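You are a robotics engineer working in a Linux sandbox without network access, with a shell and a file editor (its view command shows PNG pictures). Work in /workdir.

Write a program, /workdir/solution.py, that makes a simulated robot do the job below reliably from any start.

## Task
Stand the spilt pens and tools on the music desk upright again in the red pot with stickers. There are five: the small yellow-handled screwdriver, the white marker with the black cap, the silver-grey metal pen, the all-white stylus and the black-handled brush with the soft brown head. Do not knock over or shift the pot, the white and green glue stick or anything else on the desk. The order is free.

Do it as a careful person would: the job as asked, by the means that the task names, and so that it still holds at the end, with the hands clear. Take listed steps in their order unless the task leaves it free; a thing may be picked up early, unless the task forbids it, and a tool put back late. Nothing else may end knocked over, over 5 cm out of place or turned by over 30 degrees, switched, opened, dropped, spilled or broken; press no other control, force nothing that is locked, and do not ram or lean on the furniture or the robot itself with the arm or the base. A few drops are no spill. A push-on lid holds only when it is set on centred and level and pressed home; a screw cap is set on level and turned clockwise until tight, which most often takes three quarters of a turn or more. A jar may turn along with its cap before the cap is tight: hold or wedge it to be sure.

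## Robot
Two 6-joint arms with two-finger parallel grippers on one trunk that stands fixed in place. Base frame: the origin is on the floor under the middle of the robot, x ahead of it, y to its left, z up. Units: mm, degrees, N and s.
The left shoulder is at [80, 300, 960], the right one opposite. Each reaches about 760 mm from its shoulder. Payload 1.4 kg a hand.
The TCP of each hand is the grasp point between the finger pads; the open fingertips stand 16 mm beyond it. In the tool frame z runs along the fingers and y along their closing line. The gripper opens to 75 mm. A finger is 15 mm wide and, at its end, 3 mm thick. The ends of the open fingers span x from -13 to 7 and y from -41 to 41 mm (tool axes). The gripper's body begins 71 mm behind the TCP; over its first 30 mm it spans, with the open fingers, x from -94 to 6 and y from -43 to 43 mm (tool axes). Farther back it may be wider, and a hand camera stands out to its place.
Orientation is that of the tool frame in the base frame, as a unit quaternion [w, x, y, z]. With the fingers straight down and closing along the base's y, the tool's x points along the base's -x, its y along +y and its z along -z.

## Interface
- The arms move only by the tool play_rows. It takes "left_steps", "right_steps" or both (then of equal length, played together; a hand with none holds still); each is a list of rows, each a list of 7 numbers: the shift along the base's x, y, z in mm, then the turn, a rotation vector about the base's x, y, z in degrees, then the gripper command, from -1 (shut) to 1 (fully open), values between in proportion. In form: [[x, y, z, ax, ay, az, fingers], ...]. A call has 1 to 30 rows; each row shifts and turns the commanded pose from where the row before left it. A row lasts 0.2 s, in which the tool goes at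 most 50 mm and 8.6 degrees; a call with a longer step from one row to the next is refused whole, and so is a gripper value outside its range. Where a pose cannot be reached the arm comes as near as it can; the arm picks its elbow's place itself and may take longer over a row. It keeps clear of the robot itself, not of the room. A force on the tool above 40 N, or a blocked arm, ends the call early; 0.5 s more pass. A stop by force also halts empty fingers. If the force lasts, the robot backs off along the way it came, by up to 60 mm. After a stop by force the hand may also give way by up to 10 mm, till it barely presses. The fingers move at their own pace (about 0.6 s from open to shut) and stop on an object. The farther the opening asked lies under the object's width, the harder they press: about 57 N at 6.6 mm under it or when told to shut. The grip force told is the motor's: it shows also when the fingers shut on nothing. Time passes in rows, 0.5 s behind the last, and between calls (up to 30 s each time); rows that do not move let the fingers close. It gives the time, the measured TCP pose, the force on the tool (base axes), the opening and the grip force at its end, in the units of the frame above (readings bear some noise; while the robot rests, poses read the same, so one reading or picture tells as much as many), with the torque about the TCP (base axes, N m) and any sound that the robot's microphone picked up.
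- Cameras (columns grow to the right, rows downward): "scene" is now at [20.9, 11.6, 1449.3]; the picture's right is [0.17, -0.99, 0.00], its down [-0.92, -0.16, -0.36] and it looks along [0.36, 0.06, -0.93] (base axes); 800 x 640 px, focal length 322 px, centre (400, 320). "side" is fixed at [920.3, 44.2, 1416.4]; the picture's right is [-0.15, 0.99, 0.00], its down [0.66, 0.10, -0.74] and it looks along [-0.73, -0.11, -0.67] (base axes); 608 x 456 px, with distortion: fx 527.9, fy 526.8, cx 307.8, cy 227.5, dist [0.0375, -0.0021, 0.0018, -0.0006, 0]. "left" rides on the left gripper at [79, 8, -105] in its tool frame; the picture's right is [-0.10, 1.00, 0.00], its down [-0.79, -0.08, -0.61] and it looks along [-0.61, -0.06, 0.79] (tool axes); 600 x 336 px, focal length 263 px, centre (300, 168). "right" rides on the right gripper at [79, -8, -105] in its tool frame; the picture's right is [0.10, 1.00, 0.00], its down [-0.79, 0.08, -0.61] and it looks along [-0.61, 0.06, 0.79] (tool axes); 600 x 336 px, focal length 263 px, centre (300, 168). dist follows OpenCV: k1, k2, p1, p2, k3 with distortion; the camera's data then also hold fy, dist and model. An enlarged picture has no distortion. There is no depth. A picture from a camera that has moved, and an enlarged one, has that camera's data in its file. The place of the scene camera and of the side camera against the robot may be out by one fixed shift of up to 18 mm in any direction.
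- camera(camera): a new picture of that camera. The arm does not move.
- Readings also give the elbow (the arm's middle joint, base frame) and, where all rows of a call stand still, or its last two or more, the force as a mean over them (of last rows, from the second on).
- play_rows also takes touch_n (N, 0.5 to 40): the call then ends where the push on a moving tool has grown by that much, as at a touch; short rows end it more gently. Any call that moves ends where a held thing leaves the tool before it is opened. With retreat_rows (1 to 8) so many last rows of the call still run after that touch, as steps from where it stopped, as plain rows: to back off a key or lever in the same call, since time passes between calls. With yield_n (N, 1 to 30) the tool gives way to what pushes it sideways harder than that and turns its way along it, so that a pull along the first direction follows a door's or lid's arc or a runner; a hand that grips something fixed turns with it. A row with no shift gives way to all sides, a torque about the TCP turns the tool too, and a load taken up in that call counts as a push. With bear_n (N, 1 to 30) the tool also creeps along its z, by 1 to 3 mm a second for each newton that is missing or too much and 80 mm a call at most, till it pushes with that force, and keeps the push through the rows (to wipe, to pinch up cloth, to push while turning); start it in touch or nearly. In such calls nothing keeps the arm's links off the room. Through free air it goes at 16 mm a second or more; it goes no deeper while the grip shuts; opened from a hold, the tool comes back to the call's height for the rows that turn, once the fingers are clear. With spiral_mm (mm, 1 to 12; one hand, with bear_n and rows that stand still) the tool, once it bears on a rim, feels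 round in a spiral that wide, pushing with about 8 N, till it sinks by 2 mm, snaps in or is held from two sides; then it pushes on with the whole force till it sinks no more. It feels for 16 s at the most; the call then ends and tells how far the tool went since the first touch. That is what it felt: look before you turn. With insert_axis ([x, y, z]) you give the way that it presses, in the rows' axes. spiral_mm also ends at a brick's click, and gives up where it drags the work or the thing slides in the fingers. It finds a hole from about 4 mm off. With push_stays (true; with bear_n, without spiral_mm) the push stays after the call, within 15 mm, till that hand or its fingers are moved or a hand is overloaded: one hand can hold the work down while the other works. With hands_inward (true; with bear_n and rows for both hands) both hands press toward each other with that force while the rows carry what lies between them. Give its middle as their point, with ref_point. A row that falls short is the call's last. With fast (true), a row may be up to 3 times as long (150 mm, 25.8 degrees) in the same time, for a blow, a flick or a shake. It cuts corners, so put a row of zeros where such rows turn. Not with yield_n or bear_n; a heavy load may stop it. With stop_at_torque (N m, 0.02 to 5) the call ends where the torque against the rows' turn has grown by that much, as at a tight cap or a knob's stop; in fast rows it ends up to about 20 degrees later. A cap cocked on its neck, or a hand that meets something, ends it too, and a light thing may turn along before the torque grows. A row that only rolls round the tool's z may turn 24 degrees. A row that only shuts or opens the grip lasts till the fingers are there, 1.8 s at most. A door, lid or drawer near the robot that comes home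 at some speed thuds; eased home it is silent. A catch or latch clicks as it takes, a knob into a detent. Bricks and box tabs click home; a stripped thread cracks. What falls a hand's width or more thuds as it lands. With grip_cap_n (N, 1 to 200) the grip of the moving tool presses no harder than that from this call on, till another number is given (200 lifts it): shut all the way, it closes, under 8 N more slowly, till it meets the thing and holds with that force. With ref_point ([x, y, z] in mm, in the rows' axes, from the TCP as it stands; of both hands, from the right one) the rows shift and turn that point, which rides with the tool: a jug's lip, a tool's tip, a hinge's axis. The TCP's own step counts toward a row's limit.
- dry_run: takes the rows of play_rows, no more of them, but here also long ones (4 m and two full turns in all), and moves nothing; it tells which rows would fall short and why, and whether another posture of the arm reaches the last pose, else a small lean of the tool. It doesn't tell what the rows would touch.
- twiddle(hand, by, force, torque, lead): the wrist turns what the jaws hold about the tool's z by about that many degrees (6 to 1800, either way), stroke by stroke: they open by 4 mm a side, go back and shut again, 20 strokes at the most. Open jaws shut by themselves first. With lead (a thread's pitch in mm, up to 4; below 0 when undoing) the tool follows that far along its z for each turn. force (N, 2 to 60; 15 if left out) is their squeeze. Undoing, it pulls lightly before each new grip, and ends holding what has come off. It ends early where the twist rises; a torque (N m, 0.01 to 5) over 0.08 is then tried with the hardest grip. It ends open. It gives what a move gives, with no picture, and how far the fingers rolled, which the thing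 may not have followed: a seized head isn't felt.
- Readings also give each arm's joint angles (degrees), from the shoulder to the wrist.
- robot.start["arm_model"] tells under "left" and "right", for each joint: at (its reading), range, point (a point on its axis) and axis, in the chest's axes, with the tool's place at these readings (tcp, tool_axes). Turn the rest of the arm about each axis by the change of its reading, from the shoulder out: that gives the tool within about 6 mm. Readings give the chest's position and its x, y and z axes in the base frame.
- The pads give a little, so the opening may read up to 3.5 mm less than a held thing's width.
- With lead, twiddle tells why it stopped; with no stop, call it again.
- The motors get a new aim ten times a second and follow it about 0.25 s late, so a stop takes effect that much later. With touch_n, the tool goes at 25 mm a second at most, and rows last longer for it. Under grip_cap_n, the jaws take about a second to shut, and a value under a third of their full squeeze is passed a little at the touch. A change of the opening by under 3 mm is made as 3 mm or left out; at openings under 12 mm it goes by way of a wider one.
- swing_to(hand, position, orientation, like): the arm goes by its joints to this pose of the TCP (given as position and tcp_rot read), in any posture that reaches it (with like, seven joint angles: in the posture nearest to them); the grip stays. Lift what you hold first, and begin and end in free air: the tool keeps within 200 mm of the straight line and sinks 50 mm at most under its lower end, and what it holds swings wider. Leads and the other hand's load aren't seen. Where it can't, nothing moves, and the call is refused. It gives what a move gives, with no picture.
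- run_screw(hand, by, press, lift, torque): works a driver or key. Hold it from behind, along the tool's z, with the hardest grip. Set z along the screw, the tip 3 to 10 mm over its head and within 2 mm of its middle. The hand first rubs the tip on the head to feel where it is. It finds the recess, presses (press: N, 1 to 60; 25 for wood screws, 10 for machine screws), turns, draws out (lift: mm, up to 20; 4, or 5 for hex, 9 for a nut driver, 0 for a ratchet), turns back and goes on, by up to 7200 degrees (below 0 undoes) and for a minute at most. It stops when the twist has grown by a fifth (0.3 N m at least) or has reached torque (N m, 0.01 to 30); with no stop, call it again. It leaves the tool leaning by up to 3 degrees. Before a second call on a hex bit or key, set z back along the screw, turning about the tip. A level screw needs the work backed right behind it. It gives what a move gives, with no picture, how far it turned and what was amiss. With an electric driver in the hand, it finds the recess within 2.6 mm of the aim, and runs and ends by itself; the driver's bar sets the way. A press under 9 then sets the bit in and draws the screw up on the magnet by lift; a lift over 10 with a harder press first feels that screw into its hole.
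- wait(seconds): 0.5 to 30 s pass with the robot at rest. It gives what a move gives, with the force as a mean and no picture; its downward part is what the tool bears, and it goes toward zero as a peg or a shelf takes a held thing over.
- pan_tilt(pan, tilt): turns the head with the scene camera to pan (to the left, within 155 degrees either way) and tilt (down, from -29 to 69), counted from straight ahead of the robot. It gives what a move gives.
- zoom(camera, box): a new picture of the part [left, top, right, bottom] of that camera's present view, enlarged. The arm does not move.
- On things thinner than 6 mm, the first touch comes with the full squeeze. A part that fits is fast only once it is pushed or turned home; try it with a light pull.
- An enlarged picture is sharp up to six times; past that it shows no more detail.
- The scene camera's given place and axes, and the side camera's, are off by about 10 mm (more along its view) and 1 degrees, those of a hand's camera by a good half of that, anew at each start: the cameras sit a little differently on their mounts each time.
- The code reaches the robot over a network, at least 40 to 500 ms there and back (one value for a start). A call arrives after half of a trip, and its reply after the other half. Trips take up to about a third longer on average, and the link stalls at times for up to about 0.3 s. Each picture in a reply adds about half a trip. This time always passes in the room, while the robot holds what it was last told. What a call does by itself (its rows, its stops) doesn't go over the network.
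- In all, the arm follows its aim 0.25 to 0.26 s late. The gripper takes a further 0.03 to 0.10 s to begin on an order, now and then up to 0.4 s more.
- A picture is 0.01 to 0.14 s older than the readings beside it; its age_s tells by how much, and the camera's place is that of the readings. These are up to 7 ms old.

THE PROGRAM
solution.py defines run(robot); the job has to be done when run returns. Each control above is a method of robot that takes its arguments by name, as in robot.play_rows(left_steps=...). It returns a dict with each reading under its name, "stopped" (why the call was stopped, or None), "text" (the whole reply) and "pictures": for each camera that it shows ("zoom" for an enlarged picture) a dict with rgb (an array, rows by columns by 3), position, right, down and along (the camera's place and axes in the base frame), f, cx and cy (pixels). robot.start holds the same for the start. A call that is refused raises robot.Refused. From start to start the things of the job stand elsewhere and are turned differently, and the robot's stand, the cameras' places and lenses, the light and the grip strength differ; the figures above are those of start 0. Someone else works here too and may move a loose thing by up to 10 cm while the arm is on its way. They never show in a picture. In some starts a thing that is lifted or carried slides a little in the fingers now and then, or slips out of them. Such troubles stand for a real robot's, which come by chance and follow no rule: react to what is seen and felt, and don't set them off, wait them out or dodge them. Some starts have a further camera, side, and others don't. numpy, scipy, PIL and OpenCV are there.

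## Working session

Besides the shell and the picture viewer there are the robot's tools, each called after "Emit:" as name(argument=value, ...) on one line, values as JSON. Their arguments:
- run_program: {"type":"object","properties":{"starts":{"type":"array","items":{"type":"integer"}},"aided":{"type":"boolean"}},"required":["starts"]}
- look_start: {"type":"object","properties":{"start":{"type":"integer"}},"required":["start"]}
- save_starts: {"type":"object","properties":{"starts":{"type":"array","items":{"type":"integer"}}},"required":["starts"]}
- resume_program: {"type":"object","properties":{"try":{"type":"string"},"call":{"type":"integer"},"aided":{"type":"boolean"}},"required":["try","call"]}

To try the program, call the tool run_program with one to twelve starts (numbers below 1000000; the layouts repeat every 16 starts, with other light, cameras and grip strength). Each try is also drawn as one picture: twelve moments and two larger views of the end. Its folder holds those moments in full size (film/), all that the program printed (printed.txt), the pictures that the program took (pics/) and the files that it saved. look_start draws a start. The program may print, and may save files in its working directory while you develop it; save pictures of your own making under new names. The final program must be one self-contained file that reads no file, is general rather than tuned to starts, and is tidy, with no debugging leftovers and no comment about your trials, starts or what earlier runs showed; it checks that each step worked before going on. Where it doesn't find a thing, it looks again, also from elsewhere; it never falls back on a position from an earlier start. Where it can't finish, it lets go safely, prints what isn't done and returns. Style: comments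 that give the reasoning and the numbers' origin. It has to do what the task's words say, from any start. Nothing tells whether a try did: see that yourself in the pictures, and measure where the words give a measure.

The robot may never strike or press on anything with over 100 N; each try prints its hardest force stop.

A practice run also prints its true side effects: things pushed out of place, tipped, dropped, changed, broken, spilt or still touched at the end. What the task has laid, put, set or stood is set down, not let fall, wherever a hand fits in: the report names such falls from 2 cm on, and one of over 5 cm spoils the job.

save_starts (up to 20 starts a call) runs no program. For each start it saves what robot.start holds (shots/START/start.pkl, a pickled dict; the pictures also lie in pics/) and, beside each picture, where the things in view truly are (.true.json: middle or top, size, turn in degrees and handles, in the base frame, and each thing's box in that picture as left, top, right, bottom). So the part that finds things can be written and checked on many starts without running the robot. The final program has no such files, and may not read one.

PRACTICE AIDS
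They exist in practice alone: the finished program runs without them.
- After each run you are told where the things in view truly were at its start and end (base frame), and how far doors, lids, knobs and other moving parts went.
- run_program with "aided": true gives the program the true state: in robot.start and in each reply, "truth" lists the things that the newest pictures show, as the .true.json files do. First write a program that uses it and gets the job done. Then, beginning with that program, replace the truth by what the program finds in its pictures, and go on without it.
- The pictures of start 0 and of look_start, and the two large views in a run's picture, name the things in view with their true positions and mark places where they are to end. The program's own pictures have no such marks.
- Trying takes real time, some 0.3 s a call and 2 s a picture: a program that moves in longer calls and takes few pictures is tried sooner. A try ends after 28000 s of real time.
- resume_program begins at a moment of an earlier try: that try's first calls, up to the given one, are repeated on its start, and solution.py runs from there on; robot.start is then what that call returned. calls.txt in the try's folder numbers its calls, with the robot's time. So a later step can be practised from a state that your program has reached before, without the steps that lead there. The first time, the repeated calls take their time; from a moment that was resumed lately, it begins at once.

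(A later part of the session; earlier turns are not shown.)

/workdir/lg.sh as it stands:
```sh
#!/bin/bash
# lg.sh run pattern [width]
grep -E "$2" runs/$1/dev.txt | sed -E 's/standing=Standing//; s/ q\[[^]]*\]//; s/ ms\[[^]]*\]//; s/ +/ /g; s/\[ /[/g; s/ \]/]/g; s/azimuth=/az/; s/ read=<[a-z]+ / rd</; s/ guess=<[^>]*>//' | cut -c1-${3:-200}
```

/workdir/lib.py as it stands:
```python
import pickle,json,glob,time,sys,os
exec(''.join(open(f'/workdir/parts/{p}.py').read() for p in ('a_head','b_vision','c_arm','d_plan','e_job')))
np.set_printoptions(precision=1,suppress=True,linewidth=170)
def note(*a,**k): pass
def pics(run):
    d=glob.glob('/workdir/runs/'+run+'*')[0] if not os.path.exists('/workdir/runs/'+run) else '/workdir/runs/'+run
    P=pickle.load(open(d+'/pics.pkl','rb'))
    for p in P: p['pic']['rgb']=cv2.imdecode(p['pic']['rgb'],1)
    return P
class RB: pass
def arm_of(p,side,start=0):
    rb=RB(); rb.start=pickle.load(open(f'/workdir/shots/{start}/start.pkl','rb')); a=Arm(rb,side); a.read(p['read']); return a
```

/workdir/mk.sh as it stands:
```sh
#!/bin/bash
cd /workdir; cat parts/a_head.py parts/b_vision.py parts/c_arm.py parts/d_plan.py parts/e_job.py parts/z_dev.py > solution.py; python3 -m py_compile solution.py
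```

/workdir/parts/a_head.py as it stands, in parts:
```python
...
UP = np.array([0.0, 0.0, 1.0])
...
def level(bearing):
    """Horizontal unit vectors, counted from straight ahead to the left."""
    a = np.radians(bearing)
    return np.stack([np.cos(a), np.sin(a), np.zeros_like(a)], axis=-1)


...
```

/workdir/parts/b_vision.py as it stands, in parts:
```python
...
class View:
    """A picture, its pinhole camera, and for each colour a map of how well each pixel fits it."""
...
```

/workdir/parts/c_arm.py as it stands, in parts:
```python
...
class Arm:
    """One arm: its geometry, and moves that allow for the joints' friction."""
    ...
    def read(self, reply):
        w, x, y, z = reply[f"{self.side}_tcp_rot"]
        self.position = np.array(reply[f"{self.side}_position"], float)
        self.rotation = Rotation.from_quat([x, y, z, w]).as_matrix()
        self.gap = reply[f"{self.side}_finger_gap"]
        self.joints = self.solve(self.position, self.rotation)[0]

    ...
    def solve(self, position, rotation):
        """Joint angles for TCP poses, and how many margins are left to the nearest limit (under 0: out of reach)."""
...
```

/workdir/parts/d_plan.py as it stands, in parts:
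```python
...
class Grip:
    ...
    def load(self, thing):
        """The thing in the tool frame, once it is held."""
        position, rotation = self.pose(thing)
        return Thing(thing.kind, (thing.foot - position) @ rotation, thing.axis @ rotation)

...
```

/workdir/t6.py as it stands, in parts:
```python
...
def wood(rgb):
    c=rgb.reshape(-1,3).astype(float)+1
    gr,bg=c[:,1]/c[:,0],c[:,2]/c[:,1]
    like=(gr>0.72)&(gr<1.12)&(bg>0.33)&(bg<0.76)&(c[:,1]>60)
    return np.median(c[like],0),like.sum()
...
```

Emit:
run_program(starts=[3,5,8], aided=true)

```text
start 3: the program ran to its end; ended at 320 s after 170 calls; force stops 0; side effects: none; picture: runs/012_start3/film.png
truly, at the start (base frame, mm): make-up brush middle [491.0, 29.0, 766.0], turned -169.0 degrees; pen pot middle [381.0, -112.0, 805.0], turned 158.0 degrees; small screwdriver middle [245.0, -140.0, 756.0], turned -90.0 degrees; fine marker middle [270.0, 60.0, 756.0], turned -90.0 degrees; steel pen middle [247.0, 35.0, 755.0], turned -90.0 degrees; stylus middle [243.0, -17.0, 754.0], turned -90.0 degrees; keypad slash key middle [352.0, 311.0, 777.0], slid to -0.0 (shut 0.0, open 4.0); keypad star key middle [352.0, 293.0, 777.0], slid to -0.0 (shut 0.0, open 4.0); keypad number-lock key middle [352.0, 330.0, 777.0], slid to -0.0 (shut 0.0, open 4.0); keypad minus key middle [352.0, 274.0, 777.0], slid to -0.0 (shut 0.0, open 4.0); pause key middle [379.0, 354.0, 777.0], slid to -0.0 (shut 0.0, open 4.0); keypad eight key middle [333.0, 312.0, 777.0], slid to -0.0 (shut 0.0, open 4.0); keypad nine key middle [333.0, 293.0, 777.0], slid to -0.0 (shut 0.0, open 4.0); page-up key middle [352.0, 354.0, 777.0], slid to -0.0 (shut 0.0, open 4.0); keypad seven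 key middle [333.0, 331.0, 777.0], slid to -0.0 (shut 0.0, open 4.0); scroll key middle [379.0, 373.0, 777.0], slid to -0.0 (shut 0.0, open 4.0)
truly, at the end (base frame, mm): make-up brush middle [491.0, 29.0, 766.0], turned -169.0 degrees; pen pot middle [381.0, -112.0, 805.0], turned 158.0 degrees; small screwdriver middle [245.0, -140.0, 756.0], turned -90.0 degrees; fine marker middle [388.0, -97.0, 819.0], turned -36.0 degrees; steel pen middle [308.0, -42.0, 755.0], turned 85.0 degrees; stylus middle [386.0, -114.0, 811.0], turned -41.0 degrees; keypad slash key middle [352.0, 311.0, 777.0], slid to -0.0 (shut 0.0, open 4.0); keypad star key middle [352.0, 293.0, 777.0], slid to -0.0 (shut 0.0, open 4.0); keypad number-lock key middle [352.0, 330.0, 777.0], slid to -0.0 (shut 0.0, open 4.0); keypad minus key middle [352.0, 274.0, 777.0], slid to -0.0 (shut 0.0, open 4.0); pause key middle [379.0, 354.0, 777.0], slid to -0.0 (shut 0.0, open 4.0); keypad eight key middle [333.0, 312.0, 777.0], slid to -0.0 (shut 0.0, open 4.0); keypad nine key middle [333.0, 293.0, 777.0], slid to -0.0 (shut 0.0, open 4.0); page-up key middle [352.0, 354.0, 777.0], slid to -0.0 (shut 0.0, open 4.0); keypad seven key middle [333.0, 331.0, 777.0], slid to -0.0 (shut 0.0, open 4.0); scroll key middle [379.0, 373.0, 777.0], slid to -0.0 (shut 0.0, open 4.0)
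truly, parts that move: keypad slash key slides from 0 (shut) to 4 (open) mm: -0 at the start, -0 to -0 on the way, -0 at the end; keypad star key slides from 0 (shut) to 4 (open) mm: -0 at the start, -0 to -0 on the way, -0 at the end; keypad number-lock key slides from 0 (shut) to 4 (open) mm: -0 at the start, -0 to -0 on the way, -0 at the end; keypad minus key slides from 0 (shut) to 4 (open) mm: -0 at the start, -0 to -0 on the way, -0 at the end; pause key slides from 0 (shut) to 4 (open) mm: -0 at the start, -0 to -0 on the way, -0 at the end; keypad eight key slides from 0 (shut) to 4 (open) mm: -0 at the start, -0 to -0 on the way, -0 at the end; keypad nine key slides from 0 (shut) to 4 (open) mm: -0 at the start, -0 to -0 on the way, -0 at the end; page-up key slides from 0 (shut) to 4 (open) mm: -0 at the start, -0 to -0 on the way, -0 at the end
metal pen: it is no longer under the fingers
metal pen: the fingers do not meet the desk where it should be
metal pen: the fingers do not meet the desk where it should be
metal pen: the fingers do not meet the desk where it should be
metal pen: the fingers do not meet the desk where it should be
(job.step())
    ~~~~~~~~~~^^^^^^^^^^^^
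  File "solution.py", line 1071, in survey
    self.desk = Desk(view, self.in_pot, bool(self.in_pot) or handled is not None, self.desk)
                ~~~~^^^^^^^^^^^^^^^^^^^^^^^^^^^^^^^^^^^^^^^^^^^^^^^^^^^^^^^^^^^^^^^^^^^^^^^^
  File "solution.py", line 741, in __init__
    raise Setback("the pot is not in view")
<run_path>.Setback: the pot is not in view

start 5: the program ran to its end; ended at 675 s after 407 calls; force stops 0; side effects: none; picture: runs/012_start5/film.png
truly, at the start (base frame, mm): make-up brush middle [499.0, 109.0, 766.0], turned 81.0 degrees; pen pot middle [620.0, -73.0, 805.0], turned 15.0 degrees; small screwdriver middle [345.0, -90.0, 756.0], turned -90.0 degrees; fine marker middle [370.0, 110.0, 756.0], turned -90.0 degrees; steel pen middle [347.0, 85.0, 755.0], turned -90.0 degrees; stylus middle [343.0, 33.0, 754.0], turned -90.0 degrees; keypad enter key middle [385.0, 324.0, 777.0], slid to -0.0 (shut 0.0, open 4.0); keypad plus key middle [423.0, 324.0, 777.0], slid to -0.0 (shut 0.0, open 4.0); keypad three key middle [395.0, 343.0, 777.0], slid to -0.0 (shut 0.0, open 4.0); keypad six key middle [414.0, 343.0, 777.0], slid to -0.0 (shut 0.0, open 4.0); keypad dot key middle [376.0, 343.0, 777.0], slid to -0.0 (shut 0.0, open 4.0); mouse main button middle [444.0, 285.0, 776.0], slid to -0.0 (shut 0.0, open 1.0); keypad nine key middle [433.0, 343.0, 777.0], slid to -0.0 (shut 0.0, open 4.0); keypad minus key middle [452.0, 324.0, 777.0], slid to -0.0 (shut 0.0, open 4.0); mouse wheel middle [448.0, 269.0, 776.0], turned to -0.0 degrees (shut 0.0, open 360.0); keypad two key middle [395.0, 362.0, 777.0], slid to -0.0 (shut 0.0, open 4.0)
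truly, at the end (base frame, mm): make-up brush middle [649.0, -37.0, 836.0], turned 77.0 degrees; pen pot middle [649.0, -50.0, 805.0], turned 25.0 degrees; small screwdriver middle [662.0, -38.0, 812.0], turned 58.0 degrees; fine marker middle [659.0, -70.0, 820.0], turned -122.0 degrees; steel pen middle [657.0, -29.0, 822.0], turned -106.0 degrees; stylus middle [673.0, -33.0, 818.0], turned -104.0 degrees; keypad enter key middle [385.0, 324.0, 777.0], slid to -0.0 (shut 0.0, open 4.0); keypad plus key middle [423.0, 324.0, 777.0], slid to -0.0 (shut 0.0, open 4.0); keypad three key middle [395.0, 343.0, 777.0], slid to -0.0 (shut 0.0, open 4.0); keypad six key middle [414.0, 343.0, 777.0], slid to -0.0 (shut 0.0, open 4.0); keypad dot key middle [376.0, 343.0, 777.0], slid to -0.0 (shut 0.0, open 4.0); mouse main button middle [444.0, 285.0, 776.0], slid to -0.0 (shut 0.0, open 1.0); keypad nine key middle [433.0, 343.0, 777.0], slid to -0.0 (shut 0.0, open 4.0); keypad minus key middle [452.0, 324.0, 777.0], slid to -0.0 (shut 0.0, open 4.0); keypad two key middle [395.0, 362.0, 777.0], slid to -0.0 (shut 0.0, open 4.0); mouse wheel middle [448.0, 269.0, 776.0], turned to -0.0 degrees (shut 0.0, open 360.0)
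truly, parts that move: keypad enter key slides from 0 (shut) to 4 (open) mm: -0 at the start, -0 to -0 on the way, -0 at the end; keypad plus key slides from 0 (shut) to 4 (open) mm: -0 at the start, -0 to -0 on the way, -0 at the end; keypad three key slides from 0 (shut) to 4 (open) mm: -0 at the start, -0 to -0 on the way, -0 at the end; keypad six key slides from 0 (shut) to 4 (open) mm: -0 at the start, -0 to -0 on the way, -0 at the end; keypad dot key slides from 0 (shut) to 4 (open) mm: -0 at the start, -0 to -0 on the way, -0 at the end; mouse main button slides from 0 (shut) to 1 (open) mm: -0 at the start, -0 to -0 on the way, -0 at the end; keypad nine key slides from 0 (shut) to 4 (open) mm: -0 at the start, -0 to -0 on the way, -0 at the end; keypad minus key slides from 0 (shut) to 4 (open) mm: -0 at the start, -0 to -0 on the way, -0 at the end
metal pen: it does not go down to the pot's floor
brush: it does not go down to the pot's floor
brush: it does not go down to the pot's floor
brush: the right arm cannot reach [390.  65. 782.]
brush: it does not go down to the pot's floor
in the pot: 5

start 8: the program ran to its end; ended at 77 s after 46 calls; force stops 0; side effects: none; picture: runs/012_start8/film.png
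truly, at the start (base frame, mm): make-up brush middle [432.0, -28.0, 766.0], turned -98.0 degrees; pen pot middle [534.0, -64.0, 805.0], turned 2.0 degrees; small screwdriver middle [295.0, -90.0, 756.0], turned -90.0 degrees; fine marker middle [320.0, 110.0, 756.0], turned -90.0 degrees; steel pen middle [297.0, 85.0, 755.0], turned -90.0 degrees; stylus middle [293.0, 33.0, 754.0], turned -90.0 degrees; mouse main button middle [394.0, 285.0, 776.0], slid to -0.0 (shut 0.0, open 1.0); keypad minus key middle [402.0, 324.0, 777.0], slid to -0.0 (shut 0.0, open 4.0); mouse wheel middle [398.0, 269.0, 776.0], turned to -0.0 degrees (shut 0.0, open 360.0); keypad plus key middle [373.0, 324.0, 777.0], slid to -0.0 (shut 0.0, open 4.0); keypad star key middle [402.0, 343.0, 777.0], slid to -0.0 (shut 0.0, open 4.0); keypad nine key middle [383.0, 343.0, 777.0], slid to -0.0 (shut 0.0, open 4.0); mouse menu button middle [402.0, 253.0, 776.0], slid to -0.0 (shut 0.0, open 1.0); keypad six key middle [364.0, 343.0, 777.0], slid to -0.0 (shut 0.0, open 4.0); keypad slash key middle [402.0, 361.0, 777.0], slid to -0.0 (shut 0.0, open 4.0); keypad eight key middle [383.0, 362.0, 777.0], slid to -0.0 (shut 0.0, open 4.0)
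truly, at the end (base frame, mm): make-up brush middle [432.0, -28.0, 766.0], turned -98.0 degrees; pen pot middle [534.0, -63.0, 805.0], turned 2.0 degrees; small screwdriver middle [547.0, -46.0, 817.0], turned -37.0 degrees; fine marker middle [320.0, 110.0, 756.0], turned -90.0 degrees; steel pen middle [297.0, 85.0, 755.0], turned -90.0 degrees; stylus middle [293.0, 33.0, 754.0], turned -90.0 degrees; mouse main button middle [394.0, 285.0, 776.0], slid to -0.0 (shut 0.0, open 1.0); keypad minus key middle [402.0, 324.0, 777.0], slid to -0.0 (shut 0.0, open 4.0); mouse wheel middle [398.0, 269.0, 776.0], turned to -0.0 degrees (shut 0.0, open 360.0); keypad plus key middle [373.0, 324.0, 777.0], slid to -0.0 (shut 0.0, open 4.0); keypad star key middle [402.0, 343.0, 777.0], slid to -0.0 (shut 0.0, open 4.0); keypad nine key middle [383.0, 343.0, 777.0], slid to -0.0 (shut 0.0, open 4.0); mouse menu button middle [402.0, 253.0, 776.0], slid to -0.0 (shut 0.0, open 1.0); keypad six key middle [364.0, 343.0, 777.0], slid to -0.0 (shut 0.0, open 4.0); keypad slash key middle [402.0, 361.0, 777.0], slid to -0.0 (shut 0.0, open 4.0); keypad eight key middle [383.0, 362.0, 777.0], slid to -0.0 (shut 0.0, open 4.0)
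truly, parts that move: mouse main button slides from 0 (shut) to 1 (open) mm: -0 at the start, -0 to -0 on the way, -0 at the end; keypad minus key slides from 0 (shut) to 4 (open) mm: -0 at the start, -0 to -0 on the way, -0 at the end; mouse wheel turns from 0 (shut) to 360 (open) degrees: -0 at the start, -0 to -0 on the way, -0 at the end; keypad plus key slides from 0 (shut) to 4 (open) mm: -0 at the start, -0 to -0 on the way, -0 at the end; keypad star key slides from 0 (shut) to 4 (open) mm: -0 at the start, -0 to -0 on the way, -0 at the end; keypad nine key slides from 0 (shut) to 4 (open) mm: -0 at the start, -0 to -0 on the way, -0 at the end; mouse menu button slides from 0 (shut) to 1 (open) mm: -0 at the start, -0 to -0 on the way, -0 at the end; keypad six key slides from 0 (shut) to 4 (open) mm: -0 at the start, -0 to -0 on the way, -0 at the end
(job.step())
    ~~~~~~~~~~^^^^^^^^^^^^
  File "solution.py", line 1071, in survey
    self.desk = Desk(view, self.in_pot, bool(self.in_pot) or handled is not None, self.desk)
                ~~~~^^^^^^^^^^^^^^^^^^^^^^^^^^^^^^^^^^^^^^^^^^^^^^^^^^^^^^^^^^^^^^^^^^^^^^^^
  File "solution.py", line 741, in __init__
    raise Setback("the pot is not in view")
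<run_path>.Setback: the pot is not in view
```

```bash
cd /workdir && ./lg.sh 012_start3 "survey|choice|gripped|rim|inside| in |TRUE|setback|added" 200 | cut -c1-200 | head -50; echo; ./lg.sh 012_start8 "survey|choice|gripped|rim|inside| in |TRUE|setback|added" 200; python3 mont.py 012_start3 rim 012_start8 rim -w 450 -n 3
```

```text
 TRUE ['pen pot c[381.0, -112.0, 805.0] tilt0 yaw158.0 foot750.0']
#3 t1 survey d001 desk=pot[378.5 -118.9] glue[549.8 -35.1 0.] marke[264. 57.]b-1(0.99) stylu[239. -23.]b0(0.94) brush[489. 23.]b-168(0.92) screw[239. -147.]b-0(0.86) metal[242. 32.]b0(0.78)
#4 t1 choice thing=<stylu foot[171.9 -23.1 754.5] b0.3 z0.00> grip=<r f0 at119 a10 r8 p10> place=None merit=0.97
#20 t39 gripped arm=r p[285.2 -2.5 772.3] gap6.8 desk_z=6.28
 TRUE ['stylus c[373.0, -103.0, 941.0] tilt168 yaw-25.0 foot873.0']
 TRUE ['stylus c[395.0, -113.0, 938.0] tilt168 yaw-25.0 foot871.0']
 TRUE ['stylus c[395.0, -114.0, 833.0] tilt168 yaw-26.0 foot766.0']
#33 t62 rim d009 best=[-5.5 13.4 11. -5.2 1.4] fit=0.87
#33 t62 inside error=[-8.2 -6.6 -11.1] sag=11.00 arm=r p[388.3 -116.9 903.] gap6.7 touched=False
 TRUE ['stylus c[383.0, -119.0, 821.0] tilt168 yaw-26.0 foot754.0']
#35 t65 rim d010 best=[0.6 -0.1 2.5 -4.6 -1.] fit=0.83
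#35 t65 inside error=[5.7 5.4 3.7] sag=13.45 arm=r p[377.3 -124. 890.5] gap6.7 touched=False
 TRUE ['stylus c[390.0, -115.0, 824.0] tilt168 yaw-26.0 foot756.0']
#37 t67 rim d011 best=[1.4 1.3 -0.3 -4.9 -0.9] fit=0.82
#37 t67 inside error=[-0.3 0.8 0.6] sag=13.12 arm=r p[382.5 -117.6 893.3] gap6.7 touched=False
#38 t67 in d012 arm=r p[382.5 -117.6 893.3] gap6.7 goal=[382.2 -116.8 893.9] touched=False
 TRUE ['stylus c[398.0, -106.0, 817.0] tilt157 yaw-28.0 foot752.0']
#43 t78 survey d013 desk=pot[376.4 -118.1] glue[549.8 -35.2 0.] marke[264. 57.]b-1(0.99) brush[488. 24.]b-168(0.92) screw[239. -147.]b0(0.86) metal[242. 32.]b180(0.79)
#44 t78 added d014 added=729.97
#44 t78 choice thing=<marke foot[194.2 57.8 756.] b-1.0 z0.00> grip=<r f0 at123 a10 r0 p6> place=None merit=0.95
#57 t105 gripped arm=r p[318.3 73.1 773.8] gap9.2 desk_z=7.78
 TRUE ['fine mar c[356.0, -98.0, 955.0] tilt166 yaw-35.0 foot885.0']
 TRUE ['fine mar c[384.0, -101.0, 952.0] tilt167 yaw-34.0 foot882.0']
 TRUE ['fine mar c[380.0, -102.0, 848.0] tilt167 yaw-34.0 foot778.0']
#70 t128 rim d021 best=[-10.3 7.5 2.2 -3.5 -6.3] fit=0.73
#70 t128 inside error=[3.3 2.3 -19.6] sag=15.30 arm=r p[376.6 -104.4 922.2] gap9.2 touched=False
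 TRUE ['fine mar c[380.0, -102.0, 829.0] tilt167 yaw-34.0 foot759.0']
#72 t130 rim d022 best=[1.2 3.1 -2.2 -4.2 0.1] fit=0.86
#72 t130 inside error=[-4.9 -5.2 -2.8] sag=13.15 arm=r p[376.5 -103.2 902.8] gap9.2 touched=False
 TRUE ['fine mar c[372.0, -106.0, 829.0] tilt168 yaw-34.0 foot758.0']
#74 t133 rim d023 best=[-0.9 -1.1 1.7 -4.2 -0.6] fit=0.83
#74 t133 inside error=[2.8 -0.3 -1.] sag=14.86 arm=r p[368.5 -108.8 902.7] gap9.2 touched=False
#75 t133 in d024 arm=r p[368.5 -108.8 902.7] gap9.2 goal=[371.3 -109.1 901.7] touched=False
 TRUE ['fine mar c[388.0, -97.0, 819.0] tilt154 yaw-36.0 foot753.0', 'stylus c[386.0, -114.0, 811.0] tilt147 yaw-41.0 foot752.0']
#80 t144 survey d025 desk=pot[376.3 -118.4] glue[549.7 -35.2 0.] brush[489. 23.]b-168(0.93) screw[239. -147.]b-0(0.87) metal[242. 31.]b-180(0.79)
#81 t144 added d026 added=1111.83
#81 t144 choice thing=<metal foot[315.1 31.1 755.] b-180.0 z0.00> grip=<r f1 at126 a10 r0 p10> place=None merit=1.25
#87 t161 setback trouble=it is no longer under the fingers arm=r p[287.9 51.7 792.1] gap29.2
#92 t171 survey d029 desk=pot[376.4 -118.4] glue[549.7 -35.1 0.] brush[489. 24.]b-168(0.92) metal[303. -47.]b175(0.88) screw[239. -147.]b0(0.86)
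#93 t171 choice thing=<metal foot[376. -53. 755.] b175.3 z0.00> grip=<r f0 at126 a0 r-8 p10> place=None merit=0.77
#104 t196 setback trouble=the fingers do not meet the desk where it should be arm=r p[231.2 -17. 869.] gap29.2
#109 t207 survey d033 desk=pot[376.3 -118.4] glue[549.8 -35.2 0.] brush[489. 23.]b-168(0.93) metal[303. -47.]b-5(0.88) screw[239. -147.]b0(0.86)
#110 t207 choice thing=<metal foot[229.5 -41. 755.] b-4.7 z0.00> grip=<r f1 at126 a0 r0 p10> place=None merit=0.88
#125 t235 setback trouble=the fingers do not meet the desk where it should be arm=r p[236.9 -2.8 860.9] gap29.2
#131 t248 survey d039 desk=pot[376.4 -118.3] glue[549.8 -35.1 0.] brush[489. 24.]b-168(0.93) metal[303. -47.]b175(0.89) screw[238. -147.]b0(0.86)
#132 t248 choice thing=<metal foot[376. -53. 755.] b175.3 z0.00> grip=<r f0 at126 a0 r0 p10> place=None merit=0.87
#147 t276 setback trouble=the fingers do not meet the desk where it should be arm=r p[269.8 -5. 825.6] gap29.2
#153 t288 survey d045 desk=pot[376.4 -118.3] glue[549.8 -35.1 0.] brush[488. 23.]b-168(0.93) metal[303. -47.]b-5(0.88) screw[239. -147.]b0(0.87)
#154 t288 choice thing=<metal foot[229.7 -41.1 755.] b-4.7 z0.00> grip=<r f1 at126 a0 r-8 p10> place=None merit=0.67
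#165 t313 setback trouble=the fingers do not meet the desk where it should be arm=r p[261.3 -11.1 861.4] gap29.2

 TRUE ['pen pot c[534.0, -64.0, 805.0] tilt0 yaw2.0 foot750.0']
#3 t1 survey d001 desk=pot[498.9 -50.4] glue[568.2 29.2 0.] marke[302. 122.]b-1(0.98) brush[406. -16.]b-97(0.89) stylu[278. 47.]b-1(0.89) screw[274. -72.]b-1(0.86) metal[278. 99.]b-1(0.74)
#4 t1 choice thing=<screw foot[208.9 -70.6 756.] b-1.2 z0.00> grip=<r f0 at116 a0 r0 p10> place=None merit=1.05
#22 t37 gripped arm=r p[344.8 -75. 766.9] gap10.6 desk_z=1.00
 TRUE ['small sc c[525.0, -58.0, 923.0] tilt171 yaw-37.0 foot858.0']
 TRUE ['small sc c[557.0, -62.0, 925.0] tilt172 yaw-37.0 foot860.0']
 TRUE ['small sc c[553.0, -64.0, 819.0] tilt172 yaw-37.0 foot753.0', 'glue sti c[600.0, 20.0, 823.0] tilt0 yaw-90.0 foot810.0']
#35 t58 rim d009 best=[14.3 33.3 38.2 -3.2 -4.2] fit=0.70
#35 t58 inside error=[-10. 32.6 15.3] sag=38.19 arm=r p[538. -64.6 895.7] gap10.6 touched=False
 TRUE ['pen pot c[534.0, -63.0, 805.0] tilt0 yaw2.0 foot750.0', 'small sc c[546.0, -36.0, 830.0] tilt172 yaw-37.0 foot764.0']
#37 t61 rim d010 best=[-27.4 -15.1 -20.1 1.2 -6.1] fit=0.70
#37 t61 inside error=[-8.6 -23.6 -18.5] sag=18.10 arm=r p[529.4 -32.3 909.6] gap10.6 touched=False
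 TRUE ['small sc c[539.0, -52.0, 820.0] tilt173 yaw-36.0 foot754.0']
#40 t65 rim d011 best=[6.1 3.4 9.4 -4.7 -7.4] fit=0.56
#40 t65 inside error=[7.7 -2.8 3.3] sag=27.45 arm=r p[522.1 -52.4 897.9] gap10.6 touched=True
#41 t65 in d012 arm=r p[522.1 -52.4 897.9] gap10.6 goal=[529.8 -55.2 901.2] touched=True
 TRUE ['small sc c[547.0, -46.0, 817.0] tilt164 yaw-37.0 foot752.0']
 File "solution.py", line 1367, in run
 File "solution.py", line 1309, in run
 job.survey(job.step())
 File "solution.py", line 1071, in survey
 File "solution.py", line 741, in __init__
 raise Setback("the pot is not in view")
<run_path>.Setback: the pot is not in view
```

View /workdir/v.png

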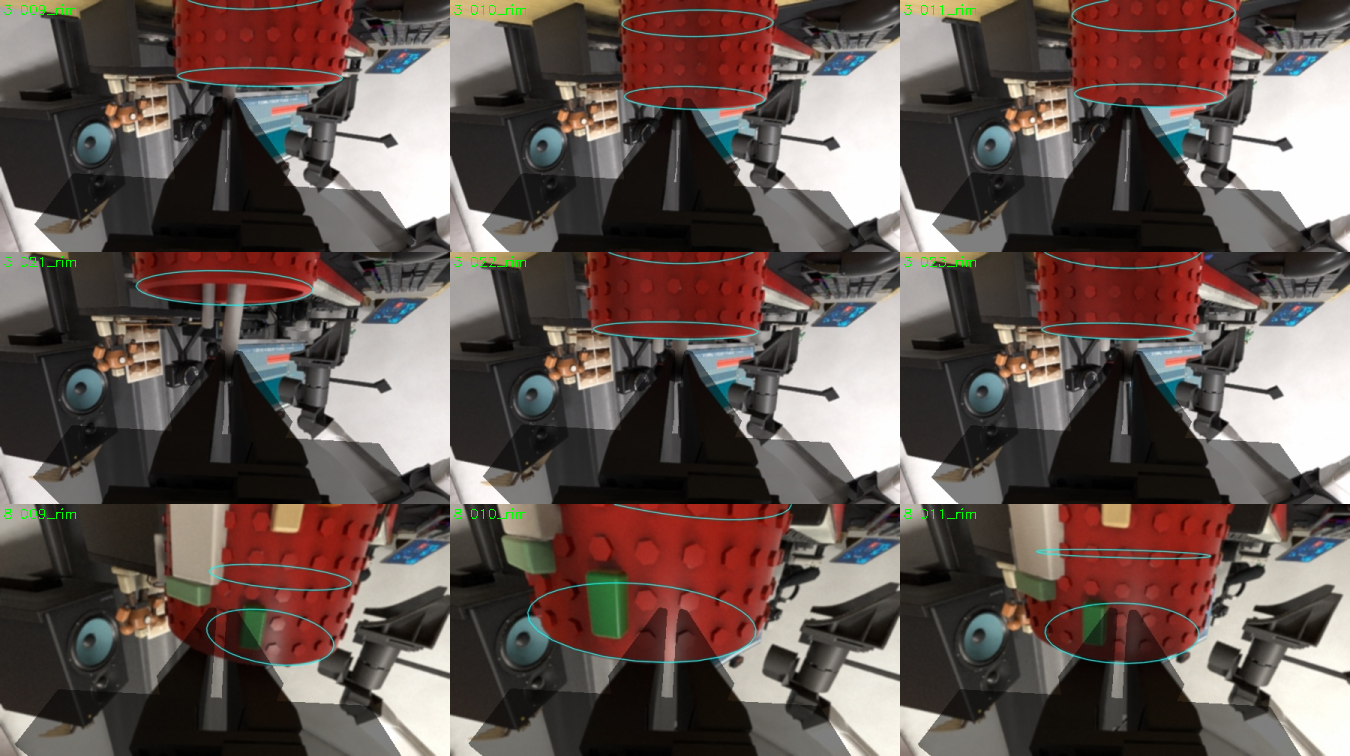

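```bash
cd /workdir && ./lg.sh 012_start8 "lifted|over|down|hover|sight|camera|shifts" 200; ./lg.sh 012_start3 "#(9[3-9]|10[0-4]) " 220; cat > t13.py <<'E'
exec(open('lib.py').read())
ims=[]
for run in ('012_start3','012_start8'):
    P=pics(run); p=P[-1]; v=View(p['pic']); print(v.wood)
    ims.append(np.hstack([p['pic']['rgb'][...,::-1], np.repeat((v.maps['red']*255).astype(np.uint8)[...,None],3,2)]))
im=np.vstack(ims); cv2.imwrite('v.png',cv2.resize(im,None,fx=0.75,fy=0.75,interpolation=cv2.INTER_AREA))
E
python3 t13.py
```

```text
#7 t16 camera best=[-1.6 -2.6] fit=0.87
#7 t16 shifts shifts=[[22.4 14. 0.], [21.4 9.2 0.], [34.5 21.6 0.]]
#10 t26 hover d003 arm=r p[347.1 -60.5 834.6] gap32.0 thing=<screw foot[228.7 -69. 756.] b-1.5 z0.00> score=0.96
#13 t29 sight d004 arm=r p[342.9 -73. 795.4] gap32.0 thing=<screw foot[232.3 -71.1 756.] b-1.4 z0.00> score=0.96
#15 t30 sight d005 arm=r p[348.1 -74.2 782.4] gap32.0 thing=<screw foot[231.6 -72.4 756.] b-1.1 z0.00> score=0.96
#16 t32 down lag=0.10 height=4.00 arm=r p[345.7 -74.5 770.1] gap32.0
#17 t33 down lag=0.70 height=0.00 arm=r p[344.5 -75.6 766.7] gap32.0
#18 t34 down lag=4.20 height=-4.00 arm=r p[344.2 -75.1 766.2] gap32.0
#19 t35 down lag=7.80 height=-8.00 arm=r p[345.4 -75.3 765.8] gap32.0
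#21 t36 sight d006 arm=r p[344.2 -75.2 767.] gap32.0 thing=<screw foot[230.7 -71. 757.] b-1.2 z0.00> score=0.96
#23 t40 lifted arm=r p[343.7 -75. 836.] gap10.6 at=115.10
#25 t45 over d007 arm=r p[511. -57. 1001.4] gap10.6 thing=<screw foot[466. -49.2 887.] b47.3 z0.99> score=0.88 pot=[500.6 -50.4 0.] (az50, lean=8.0, drop=4.0) rd<foot[505.3 -62.5 887.1] b47.4 z0.99>
#27 t47 over d008 arm=r p[541.9 -63.6 1003.8] gap10.6 thing=<screw foot[499. -54.2 889.6] b51.5 z0.99> score=0.83 pot=[499. -50.3 0.] (az50, lean=8.0, drop=4.0) rd<foot[538.9 -67.8 889.4] b51.6 z0.99>
#28 t50 down lag=-1.93 height=116.24 arm=r p[538.6 -64.4 986.5] gap10.6
#29 t51 down lag=-1.85 height=100.86 arm=r p[537.1 -64.6 971.2] gap10.6
#30 t53 down lag=-1.58 height=85.49 arm=r p[537.5 -64.7 956.1] gap10.6
#31 t54 down lag=-1.81 height=70.12 arm=r p[536.6 -64.9 940.5] gap10.6
#32 t55 down lag=-1.74 height=54.75 arm=r p[536.7 -64.8 925.2] gap10.6
#33 t56 down lag=-1.86 height=39.37 arm=r p[537. -64.7 909.7] gap10.6
#34 t58 down lag=-0.49 height=24.00 arm=r p[538. -64.6 895.7] gap10.6
#36 t61 down lag=-1.43 height=0.00 arm=r p[529.4 -32.3 909.6] gap10.6
#38 t64 down lag=5.10 height=0.00 arm=r p[521.6 -53.5 896.2] gap10.6
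#93 t171 plans plans=[[brush, <l f0 at106 a20 r0 p10>, -0.77], [metal pen, <r f0 at126 a0 r-8 p10>, 0.77], [screwdriver, <l f0 at116 a10 r0 p10>, -1.14]]
#93 t171 choice thing=<metal foot[376. -53. 755.] b175.3 z0.00> grip=<r f0 at126 a0 r-8 p10> place=None merit=0.77
#97 t188 hover d030 arm=r p[243.5 -21.8 836.4] gap29.2 thing=<metal foot[351.7 -15.6 755.] b178.2 z0.00> score=0.55
#100 t191 sight d031 arm=r p[231.8 -13.9 824.4] gap29.2 thing=<metal foot[362.9 -16.5 755.] b178.2 z0.00> score=0.52
#102 t193 sight d032 arm=r p[233.9 -15.1 821.5] gap29.2 thing=<metal foot[364.9 -17.5 755.] b178.3 z0.00> score=0.51
#103 t194 down lag=51.00 height=4.00 arm=r p[234.1 -14.2 820.9] gap29.2
#104 t196 setback trouble=the fingers do not meet the desk where it should be arm=r p[231.2 -17. 869.] gap29.2
[157.7 138.5  89. ]
[222.4 181.  107.6]
```

View /workdir/v.png

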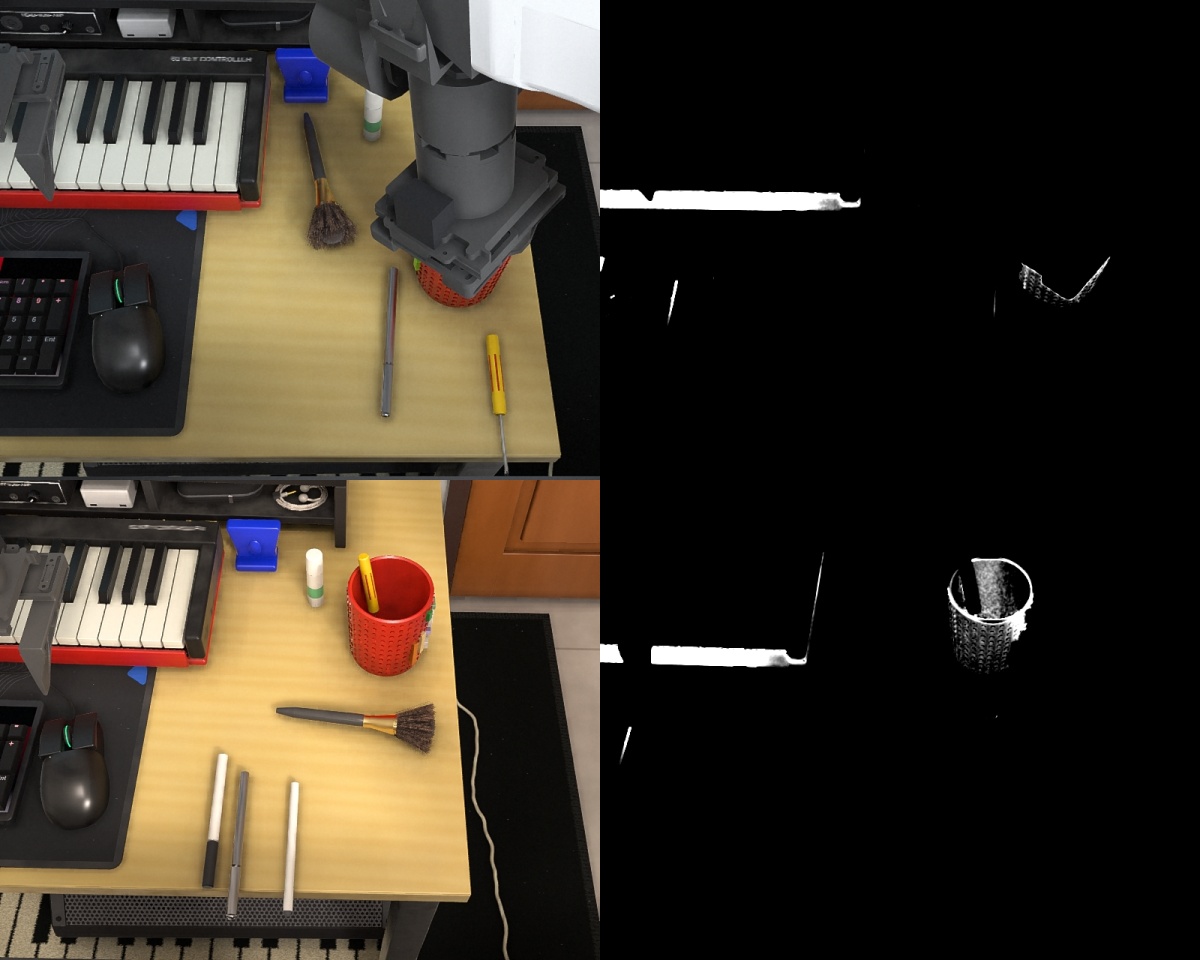

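```bash
cd /workdir && sed -n '98,106p' runs/012_start3/calls.txt | cut -c1-260; python3 mont.py 012_start8 6 7 8 12 -w 600 -n 2
```

```text
98 189.7 s play_rows
99 190.7 s play_rows
100 191.1 s camera
101 192.6 s play_rows
102 192.9 s camera
103 194.5 s play_rows
104 196.0 s play_rows
105 197.3 s wait
106 198.6 s play_rows
```

View /workdir/v.png

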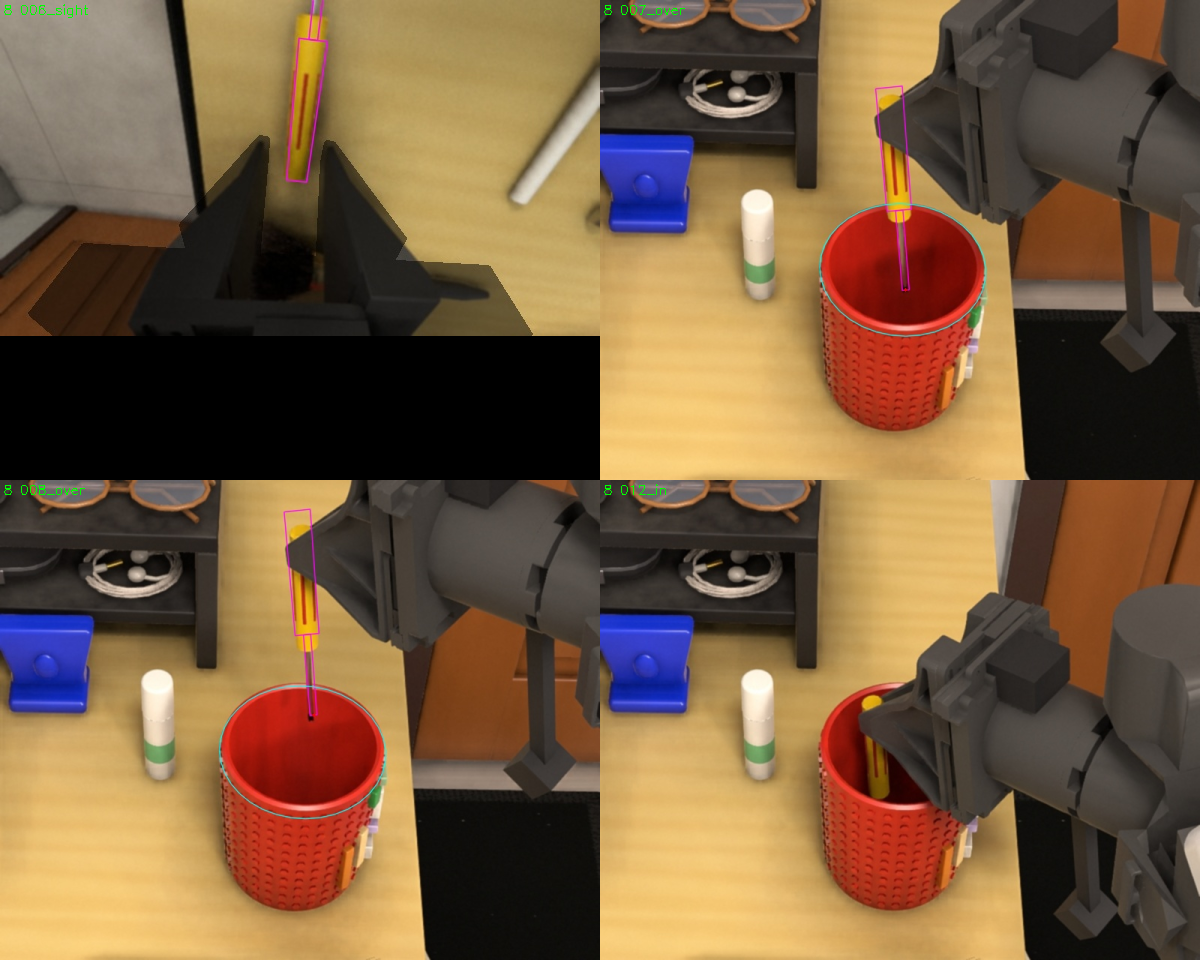

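```bash
cd /workdir && cat parts/a_head.py parts/b_vision.py parts/c_arm.py parts/d_plan.py > solution.py && cat >> solution.py <<'E'
def note(*a,**k): pass
def run(robot):
    np.set_printoptions(precision=0,suppress=True,linewidth=200)
    arm=Arm(robot,'right'); f=open('dev.txt','w'); shown=0
    def ok(pos,rot):
        nonlocal shown
        p1=np.array([360.,pos[1],880.]); rows=[]
        tv=np.degrees(Rotation.from_matrix(rot@arm.rotation.T).as_rotvec())
        rows=[[*(p1-arm.position),*tv,0.0],[0,0,pos[2]-880.,0,0,0,0.0],[pos[0]-360.,0,0,0,0,0,0.0]]
        r=robot.dry_run(right_steps=[[float(v) for v in row] for row in rows])
        if shown<3 or pos[0]<200 and shown<5: print({k:v for k,v in r.items() if k!='pictures'},file=f); shown+=1
        return r
    for y in (-150,-15,100):
      for yaw in (0,180,90):
        for z in (765,830):
          a=level(float(yaw)); rot=np.stack([-a,np.cross(UP,a),-UP],axis=-1)
          for x in (150,):
            r=ok(np.array([x,y,z],float),rot)
            print(y,yaw,z,x,'spare',arm.solve(np.array([x,y,z],float),rot)[1].round(1),r['text'][:300].replace('\n',' '),file=f)
    f.close()
E
cat > t14.py <<'E'
exec(open('lib.py').read())
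for s in sorted(int(d.split('/')[-1]) for d in glob.glob('shots/*')):
    st=pickle.load(open(f'shots/{s}/start.pkl','rb')); out=[]
    for cam in ('scene',):
        v=View(st['pictures'][cam]); tr=json.load(open(glob.glob(f'shots/{s}/pics/*{cam}.true.json')[0]))
        tr=tr if isinstance(tr,list) else tr.get('things',tr)
        b=[t for t in tr if t['name']=='pen pot']
        if not b: continue
        l,t,r,bb=[int(x) for x in b[0]['box']]
        ratio=(v.rgb[t:bb,l:r]+6)/(v.wood+6); blue=np.log(ratio[...,2]/ratio[...,1]); red=np.log(ratio[...,0]/ratio[...,1])
        m=red>0.6
        print(s,v.wood.round(),'red',np.percentile(red[m],[10,50]).round(2).tolist(),'blue',np.percentile(blue[m],[2,10,50]).round(2).tolist(),'R',np.percentile(ratio[...,0][m],[2,50]).round(2).tolist())
E
python3 t14.py | awk 'NR%2==1'
```

```text
0 [171. 140.  83.] red [0.8, 1.13] blue [-0.21, -0.08, 0.07] R [0.55, 0.83]
2 [171. 145.  89.] red [0.81, 1.36] blue [-0.19, -0.04, 0.07] R [0.56, 0.77]
4 [168. 158. 103.] red [0.8, 1.13] blue [-0.08, -0.02, 0.07] R [0.49, 0.8]
6 [188. 168. 105.] red [0.81, 1.1] blue [-0.18, -0.08, 0.0] R [0.6, 0.83]
8 [215. 175. 104.] red [0.84, 1.18] blue [-0.21, -0.1, -0.01] R [0.56, 0.83]
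10 [191. 160.  98.] red [0.81, 1.47] blue [-0.21, -0.05, 0.04] R [0.48, 0.77]
12 [177. 151.  92.] red [0.78, 1.4] blue [-0.23, -0.07, 0.02] R [0.53, 0.8]
14 [223. 192. 121.] red [0.77, 1.23] blue [-0.22, -0.07, 0.08] R [0.55, 0.78]
16 [151. 123.  68.] red [0.81, 1.15] blue [-0.3, -0.11, 0.06] R [0.56, 0.83]
18 [202. 174. 110.] red [0.81, 1.37] blue [-0.19, -0.04, 0.08] R [0.56, 0.78]
20 [184. 162.  99.] red [0.8, 1.13] blue [-0.12, -0.05, 0.03] R [0.49, 0.79]
22 [248. 217. 145.] red [0.8, 1.08] blue [-0.08, -0.03, 0.1] R [0.6, 0.84]
24 [193. 167. 103.] red [0.84, 1.18] blue [-0.19, -0.07, 0.02] R [0.53, 0.81]
26 [173. 153.  96.] red [0.77, 1.49] blue [-0.19, -0.04, 0.06] R [0.49, 0.78]
28 [194. 167. 102.] red [0.78, 1.37] blue [-0.25, -0.08, 0.0] R [0.53, 0.8]
30 [179. 158.  99.] red [0.75, 1.43] blue [-0.21, -0.05, 0.06] R [0.53, 0.77]
33 [179. 153.  94.] red [0.81, 1.22] blue [-0.21, -0.05, 0.11] R [0.51, 0.78]
65 [184. 162. 102.] red [0.83, 1.31] blue [-0.18, 0.0, 0.08] R [0.48, 0.79]
```

Emit:
run_program(starts=[3])

```text
start 3: the program ran to its end; ended at 6 s after 18 calls; force stops 0; side effects: none; picture: runs/013_start3/film.png
truly, at the start (base frame, mm): make-up brush middle [491.0, 29.0, 766.0], turned -169.0 degrees; pen pot middle [381.0, -112.0, 805.0], turned 158.0 degrees; small screwdriver middle [245.0, -140.0, 756.0], turned -90.0 degrees; fine marker middle [270.0, 60.0, 756.0], turned -90.0 degrees; steel pen middle [247.0, 35.0, 755.0], turned -90.0 degrees; stylus middle [243.0, -17.0, 754.0], turned -90.0 degrees; keypad slash key middle [352.0, 311.0, 777.0], slid to -0.0 (shut 0.0, open 4.0); keypad star key middle [352.0, 293.0, 777.0], slid to -0.0 (shut 0.0, open 4.0); keypad number-lock key middle [352.0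, 330.0, 777.0], slid to -0.0 (shut 0.0, open 4.0); keypad minus key middle [352.0, 274.0, 777.0], slid to -0.0 (shut 0.0, open 4.0); pause key middle [379.0, 354.0, 777.0], slid to -0.0 (shut 0.0, open 4.0); keypad eight key middle [333.0, 312.0, 777.0], slid to -0.0 (shut 0.0, open 4.0); keypad nine key middle [333.0, 293.0, 777.0], slid to -0.0 (shut 0.0, open 4.0); page-up key middle [352.0, 354.0, 777.0], slid to -0.0 (shut 0.0, open 4.0); keypad seven key middle [333.0, 331.0, 777.0], slid to -0.0 (shut 0.0, open 4.0); scroll key middle [379.0, 373.0, 777.0], slid to -0.0 (shut 0.0, open 4.0)
truly, at the end (base frame, mm): make-up brush middle [491.0, 29.0, 766.0], turned -169.0 degrees; pen pot middle [381.0, -112.0, 805.0], turned 158.0 degrees; small screwdriver middle [245.0, -140.0, 756.0], turned -90.0 degrees; fine marker middle [270.0, 60.0, 756.0], turned -90.0 degrees; steel pen middle [247.0, 35.0, 755.0], turned -90.0 degrees; stylus middle [243.0, -17.0, 754.0], turned -90.0 degrees; keypad slash key middle [352.0, 311.0, 777.0], slid to -0.0 (shut 0.0, open 4.0); keypad star key middle [352.0, 293.0, 777.0], slid to -0.0 (shut 0.0, open 4.0); keypad number-lock key middle [352.0, 330.0, 777.0], slid to -0.0 (shut 0.0, open 4.0); keypad minus key middle [352.0, 274.0, 777.0], slid to -0.0 (shut 0.0, open 4.0); pause key middle [379.0, 354.0, 777.0], slid to -0.0 (shut 0.0, open 4.0); keypad eight key middle [333.0, 312.0, 777.0], slid to -0.0 (shut 0.0, open 4.0); keypad nine key middle [333.0, 293.0, 777.0], slid to -0.0 (shut 0.0, open 4.0); page-up key middle [352.0, 354.0, 777.0], slid to -0.0 (shut 0.0, open 4.0); keypad seven key middle [333.0, 331.0, 777.0], slid to -0.0 (shut 0.0, open 4.0); scroll key middle [379.0, 373.0, 777.0], slid to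 -0.0 (shut 0.0, open 4.0)
truly, parts that move: keypad slash key slides from 0 (shut) to 4 (open) mm: -0 at the start, -0 to -0 on the way, -0 at the end; keypad star key slides from 0 (shut) to 4 (open) mm: -0 at the start, -0 to -0 on the way, -0 at the end; keypad number-lock key slides from 0 (shut) to 4 (open) mm: -0 at the start, -0 to -0 on the way, -0 at the end; keypad minus key slides from 0 (shut) to 4 (open) mm: -0 at the start, -0 to -0 on the way, -0 at the end; pause key slides from 0 (shut) to 4 (open) mm: -0 at the start, -0 to -0 on the way, -0 at the end; keypad eight key slides from 0 (shut) to 4 (open) mm: -0 at the start, -0 to -0 on the way, -0 at the end; keypad nine key slides from 0 (shut) to 4 (open) mm: -0 at the start, -0 to -0 on the way, -0 at the end; page-up key slides from 0 (shut) to 4 (open) mm: -0 at the start, -0 to -0 on the way, -0 at the end
```

```bash
cd /workdir && ./mk.sh; head -2 runs/013_start3/dev.txt | cut -c1-900; grep -v "^{" runs/013_start3/dev.txt | cut -c1-280
```

```text
{'stopped': None, 'text': "right hand would fall short: row 3 (row 3: the arm would meet the robot's body; short by 22.0 mm and 0.0 degrees; no clear posture reaches the last pose from here)", 'right hand would fall short': "row 3 (row 3: the arm would meet the robot's body; short by 22.0 mm and 0.0 degrees; no clear posture reaches the last pose from here)"}
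-150 0 765 150 spare 7.9 right hand would fall short: row 3 (row 3: the arm would meet the robot's body; short by 22.0 mm and 0.0 degrees; no clear posture reaches the last pose from here)
-150 0 765 150 spare 7.9 right hand would fall short: row 3 (row 3: the arm would meet the robot's body; short by 22.0 mm and 0.0 degrees; no clear posture reaches the last pose from here)
-150 0 830 150 spare 8.7 right hand would fall short: row 3 (row 3: the arm would meet the robot's body; short by 23.0 mm and 0.0 degrees; no clear posture reaches the last pose from here)
-150 180 765 150 spare 1.4 right hand would fall short: row 1, 2, 3 (row 1: joint 6 at its end (1 is at the shoulder); short by 29.0 mm and 34.0 degrees; no clear posture reaches the last pose from here)
-150 180 830 150 spare 1.4 right hand would fall short: row 1, 2, 3 (row 1: joint 6 at its end (1 is at the shoulder); short by 29.0 mm and 34.0 degrees; no clear posture reaches the last pose from here)
-150 90 765 150 spare 8.9 right hand would fall short: row 3 (row 3: the arm would meet the robot's body; short by 76.0 mm and 0.0 degrees; no clear posture reaches the last pose from here)
-150 90 830 150 spare 10.8 right hand would fall short: row 3 (row 3: the arm would meet the robot's body; short by 63.0 mm and 0.0 degrees; no clear posture reaches the last pose from here)
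-15 0 765 150 spare 6.7 right hand would fall short: row 3 (row 3: the arm would meet the robot's body; short by 23.0 mm and 0.0 degrees; no clear posture reaches the last pose from here)
-15 0 830 150 spare 6.7 right hand would fall short: row 3 (row 3: the arm would meet the robot's body; short by 22.0 mm and 0.0 degrees; no clear posture reaches the last pose from here)
-15 180 765 150 spare 2.4 right hand would fall short: row 1, 2, 3 (row 1: joint 6 at its end (1 is at the shoulder); short by 24.0 mm and 16.0 degrees; no clear posture reaches the last pose from here)
-15 180 830 150 spare 2.4 right hand would fall short: row 1, 2, 3 (row 1: joint 6 at its end (1 is at the shoulder); short by 24.0 mm and 16.0 degrees; no clear posture reaches the last pose from here)
-15 90 765 150 spare 12.7 right hand would fall short: row 3 (row 3: the arm would meet the robot's body; short by 76.0 mm and 0.0 degrees; no clear posture reaches the last pose from here)
-15 90 830 150 spare 10.8 right hand would fall short: row 3 (row 3: the arm would meet the robot's body; short by 63.0 mm and 0.0 degrees; no clear posture reaches the last pose from here)
100 0 765 150 spare 5.8 right hand would fall short: row 1, 2, 3 (row 1: joint 4 at its end (1 is at the shoulder); short by 23.0 mm and 0.0 degrees; no clear posture reaches the last pose from here)
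100 0 830 150 spare 5.8 right hand would fall short: row 1, 3 (row 1: joint 4 at its end (1 is at the shoulder); short by 23.0 mm and 0.0 degrees; no clear posture reaches the last pose from here)
100 180 765 150 spare 2.7 right hand would fall short: row 1, 2, 3 (row 1: joint 6 at its end (1 is at the shoulder); short by 11.0 mm and 5.0 degrees; no clear posture reaches the last pose from here)
100 180 830 150 spare 2.7 right hand would fall short: row 1, 2, 3 (row 1: joint 6 at its end (1 is at the shoulder); short by 11.0 mm and 5.0 degrees; no clear posture reaches the last pose from here)
100 90 765 150 spare 5.3 right hand would fall short: row 1, 2, 3 (row 1: joint 4 at its end (1 is at the shoulder); short by 39.0 mm and 8.0 degrees; no clear posture reaches the last pose from here)
100 90 830 150 spare 4.6 right hand would fall short: row 1, 2, 3 (row 1: joint 4 at its end (1 is at the shoulder); short by 39.0 mm and 8.0 degrees; no clear posture reaches the last pose from here)
```

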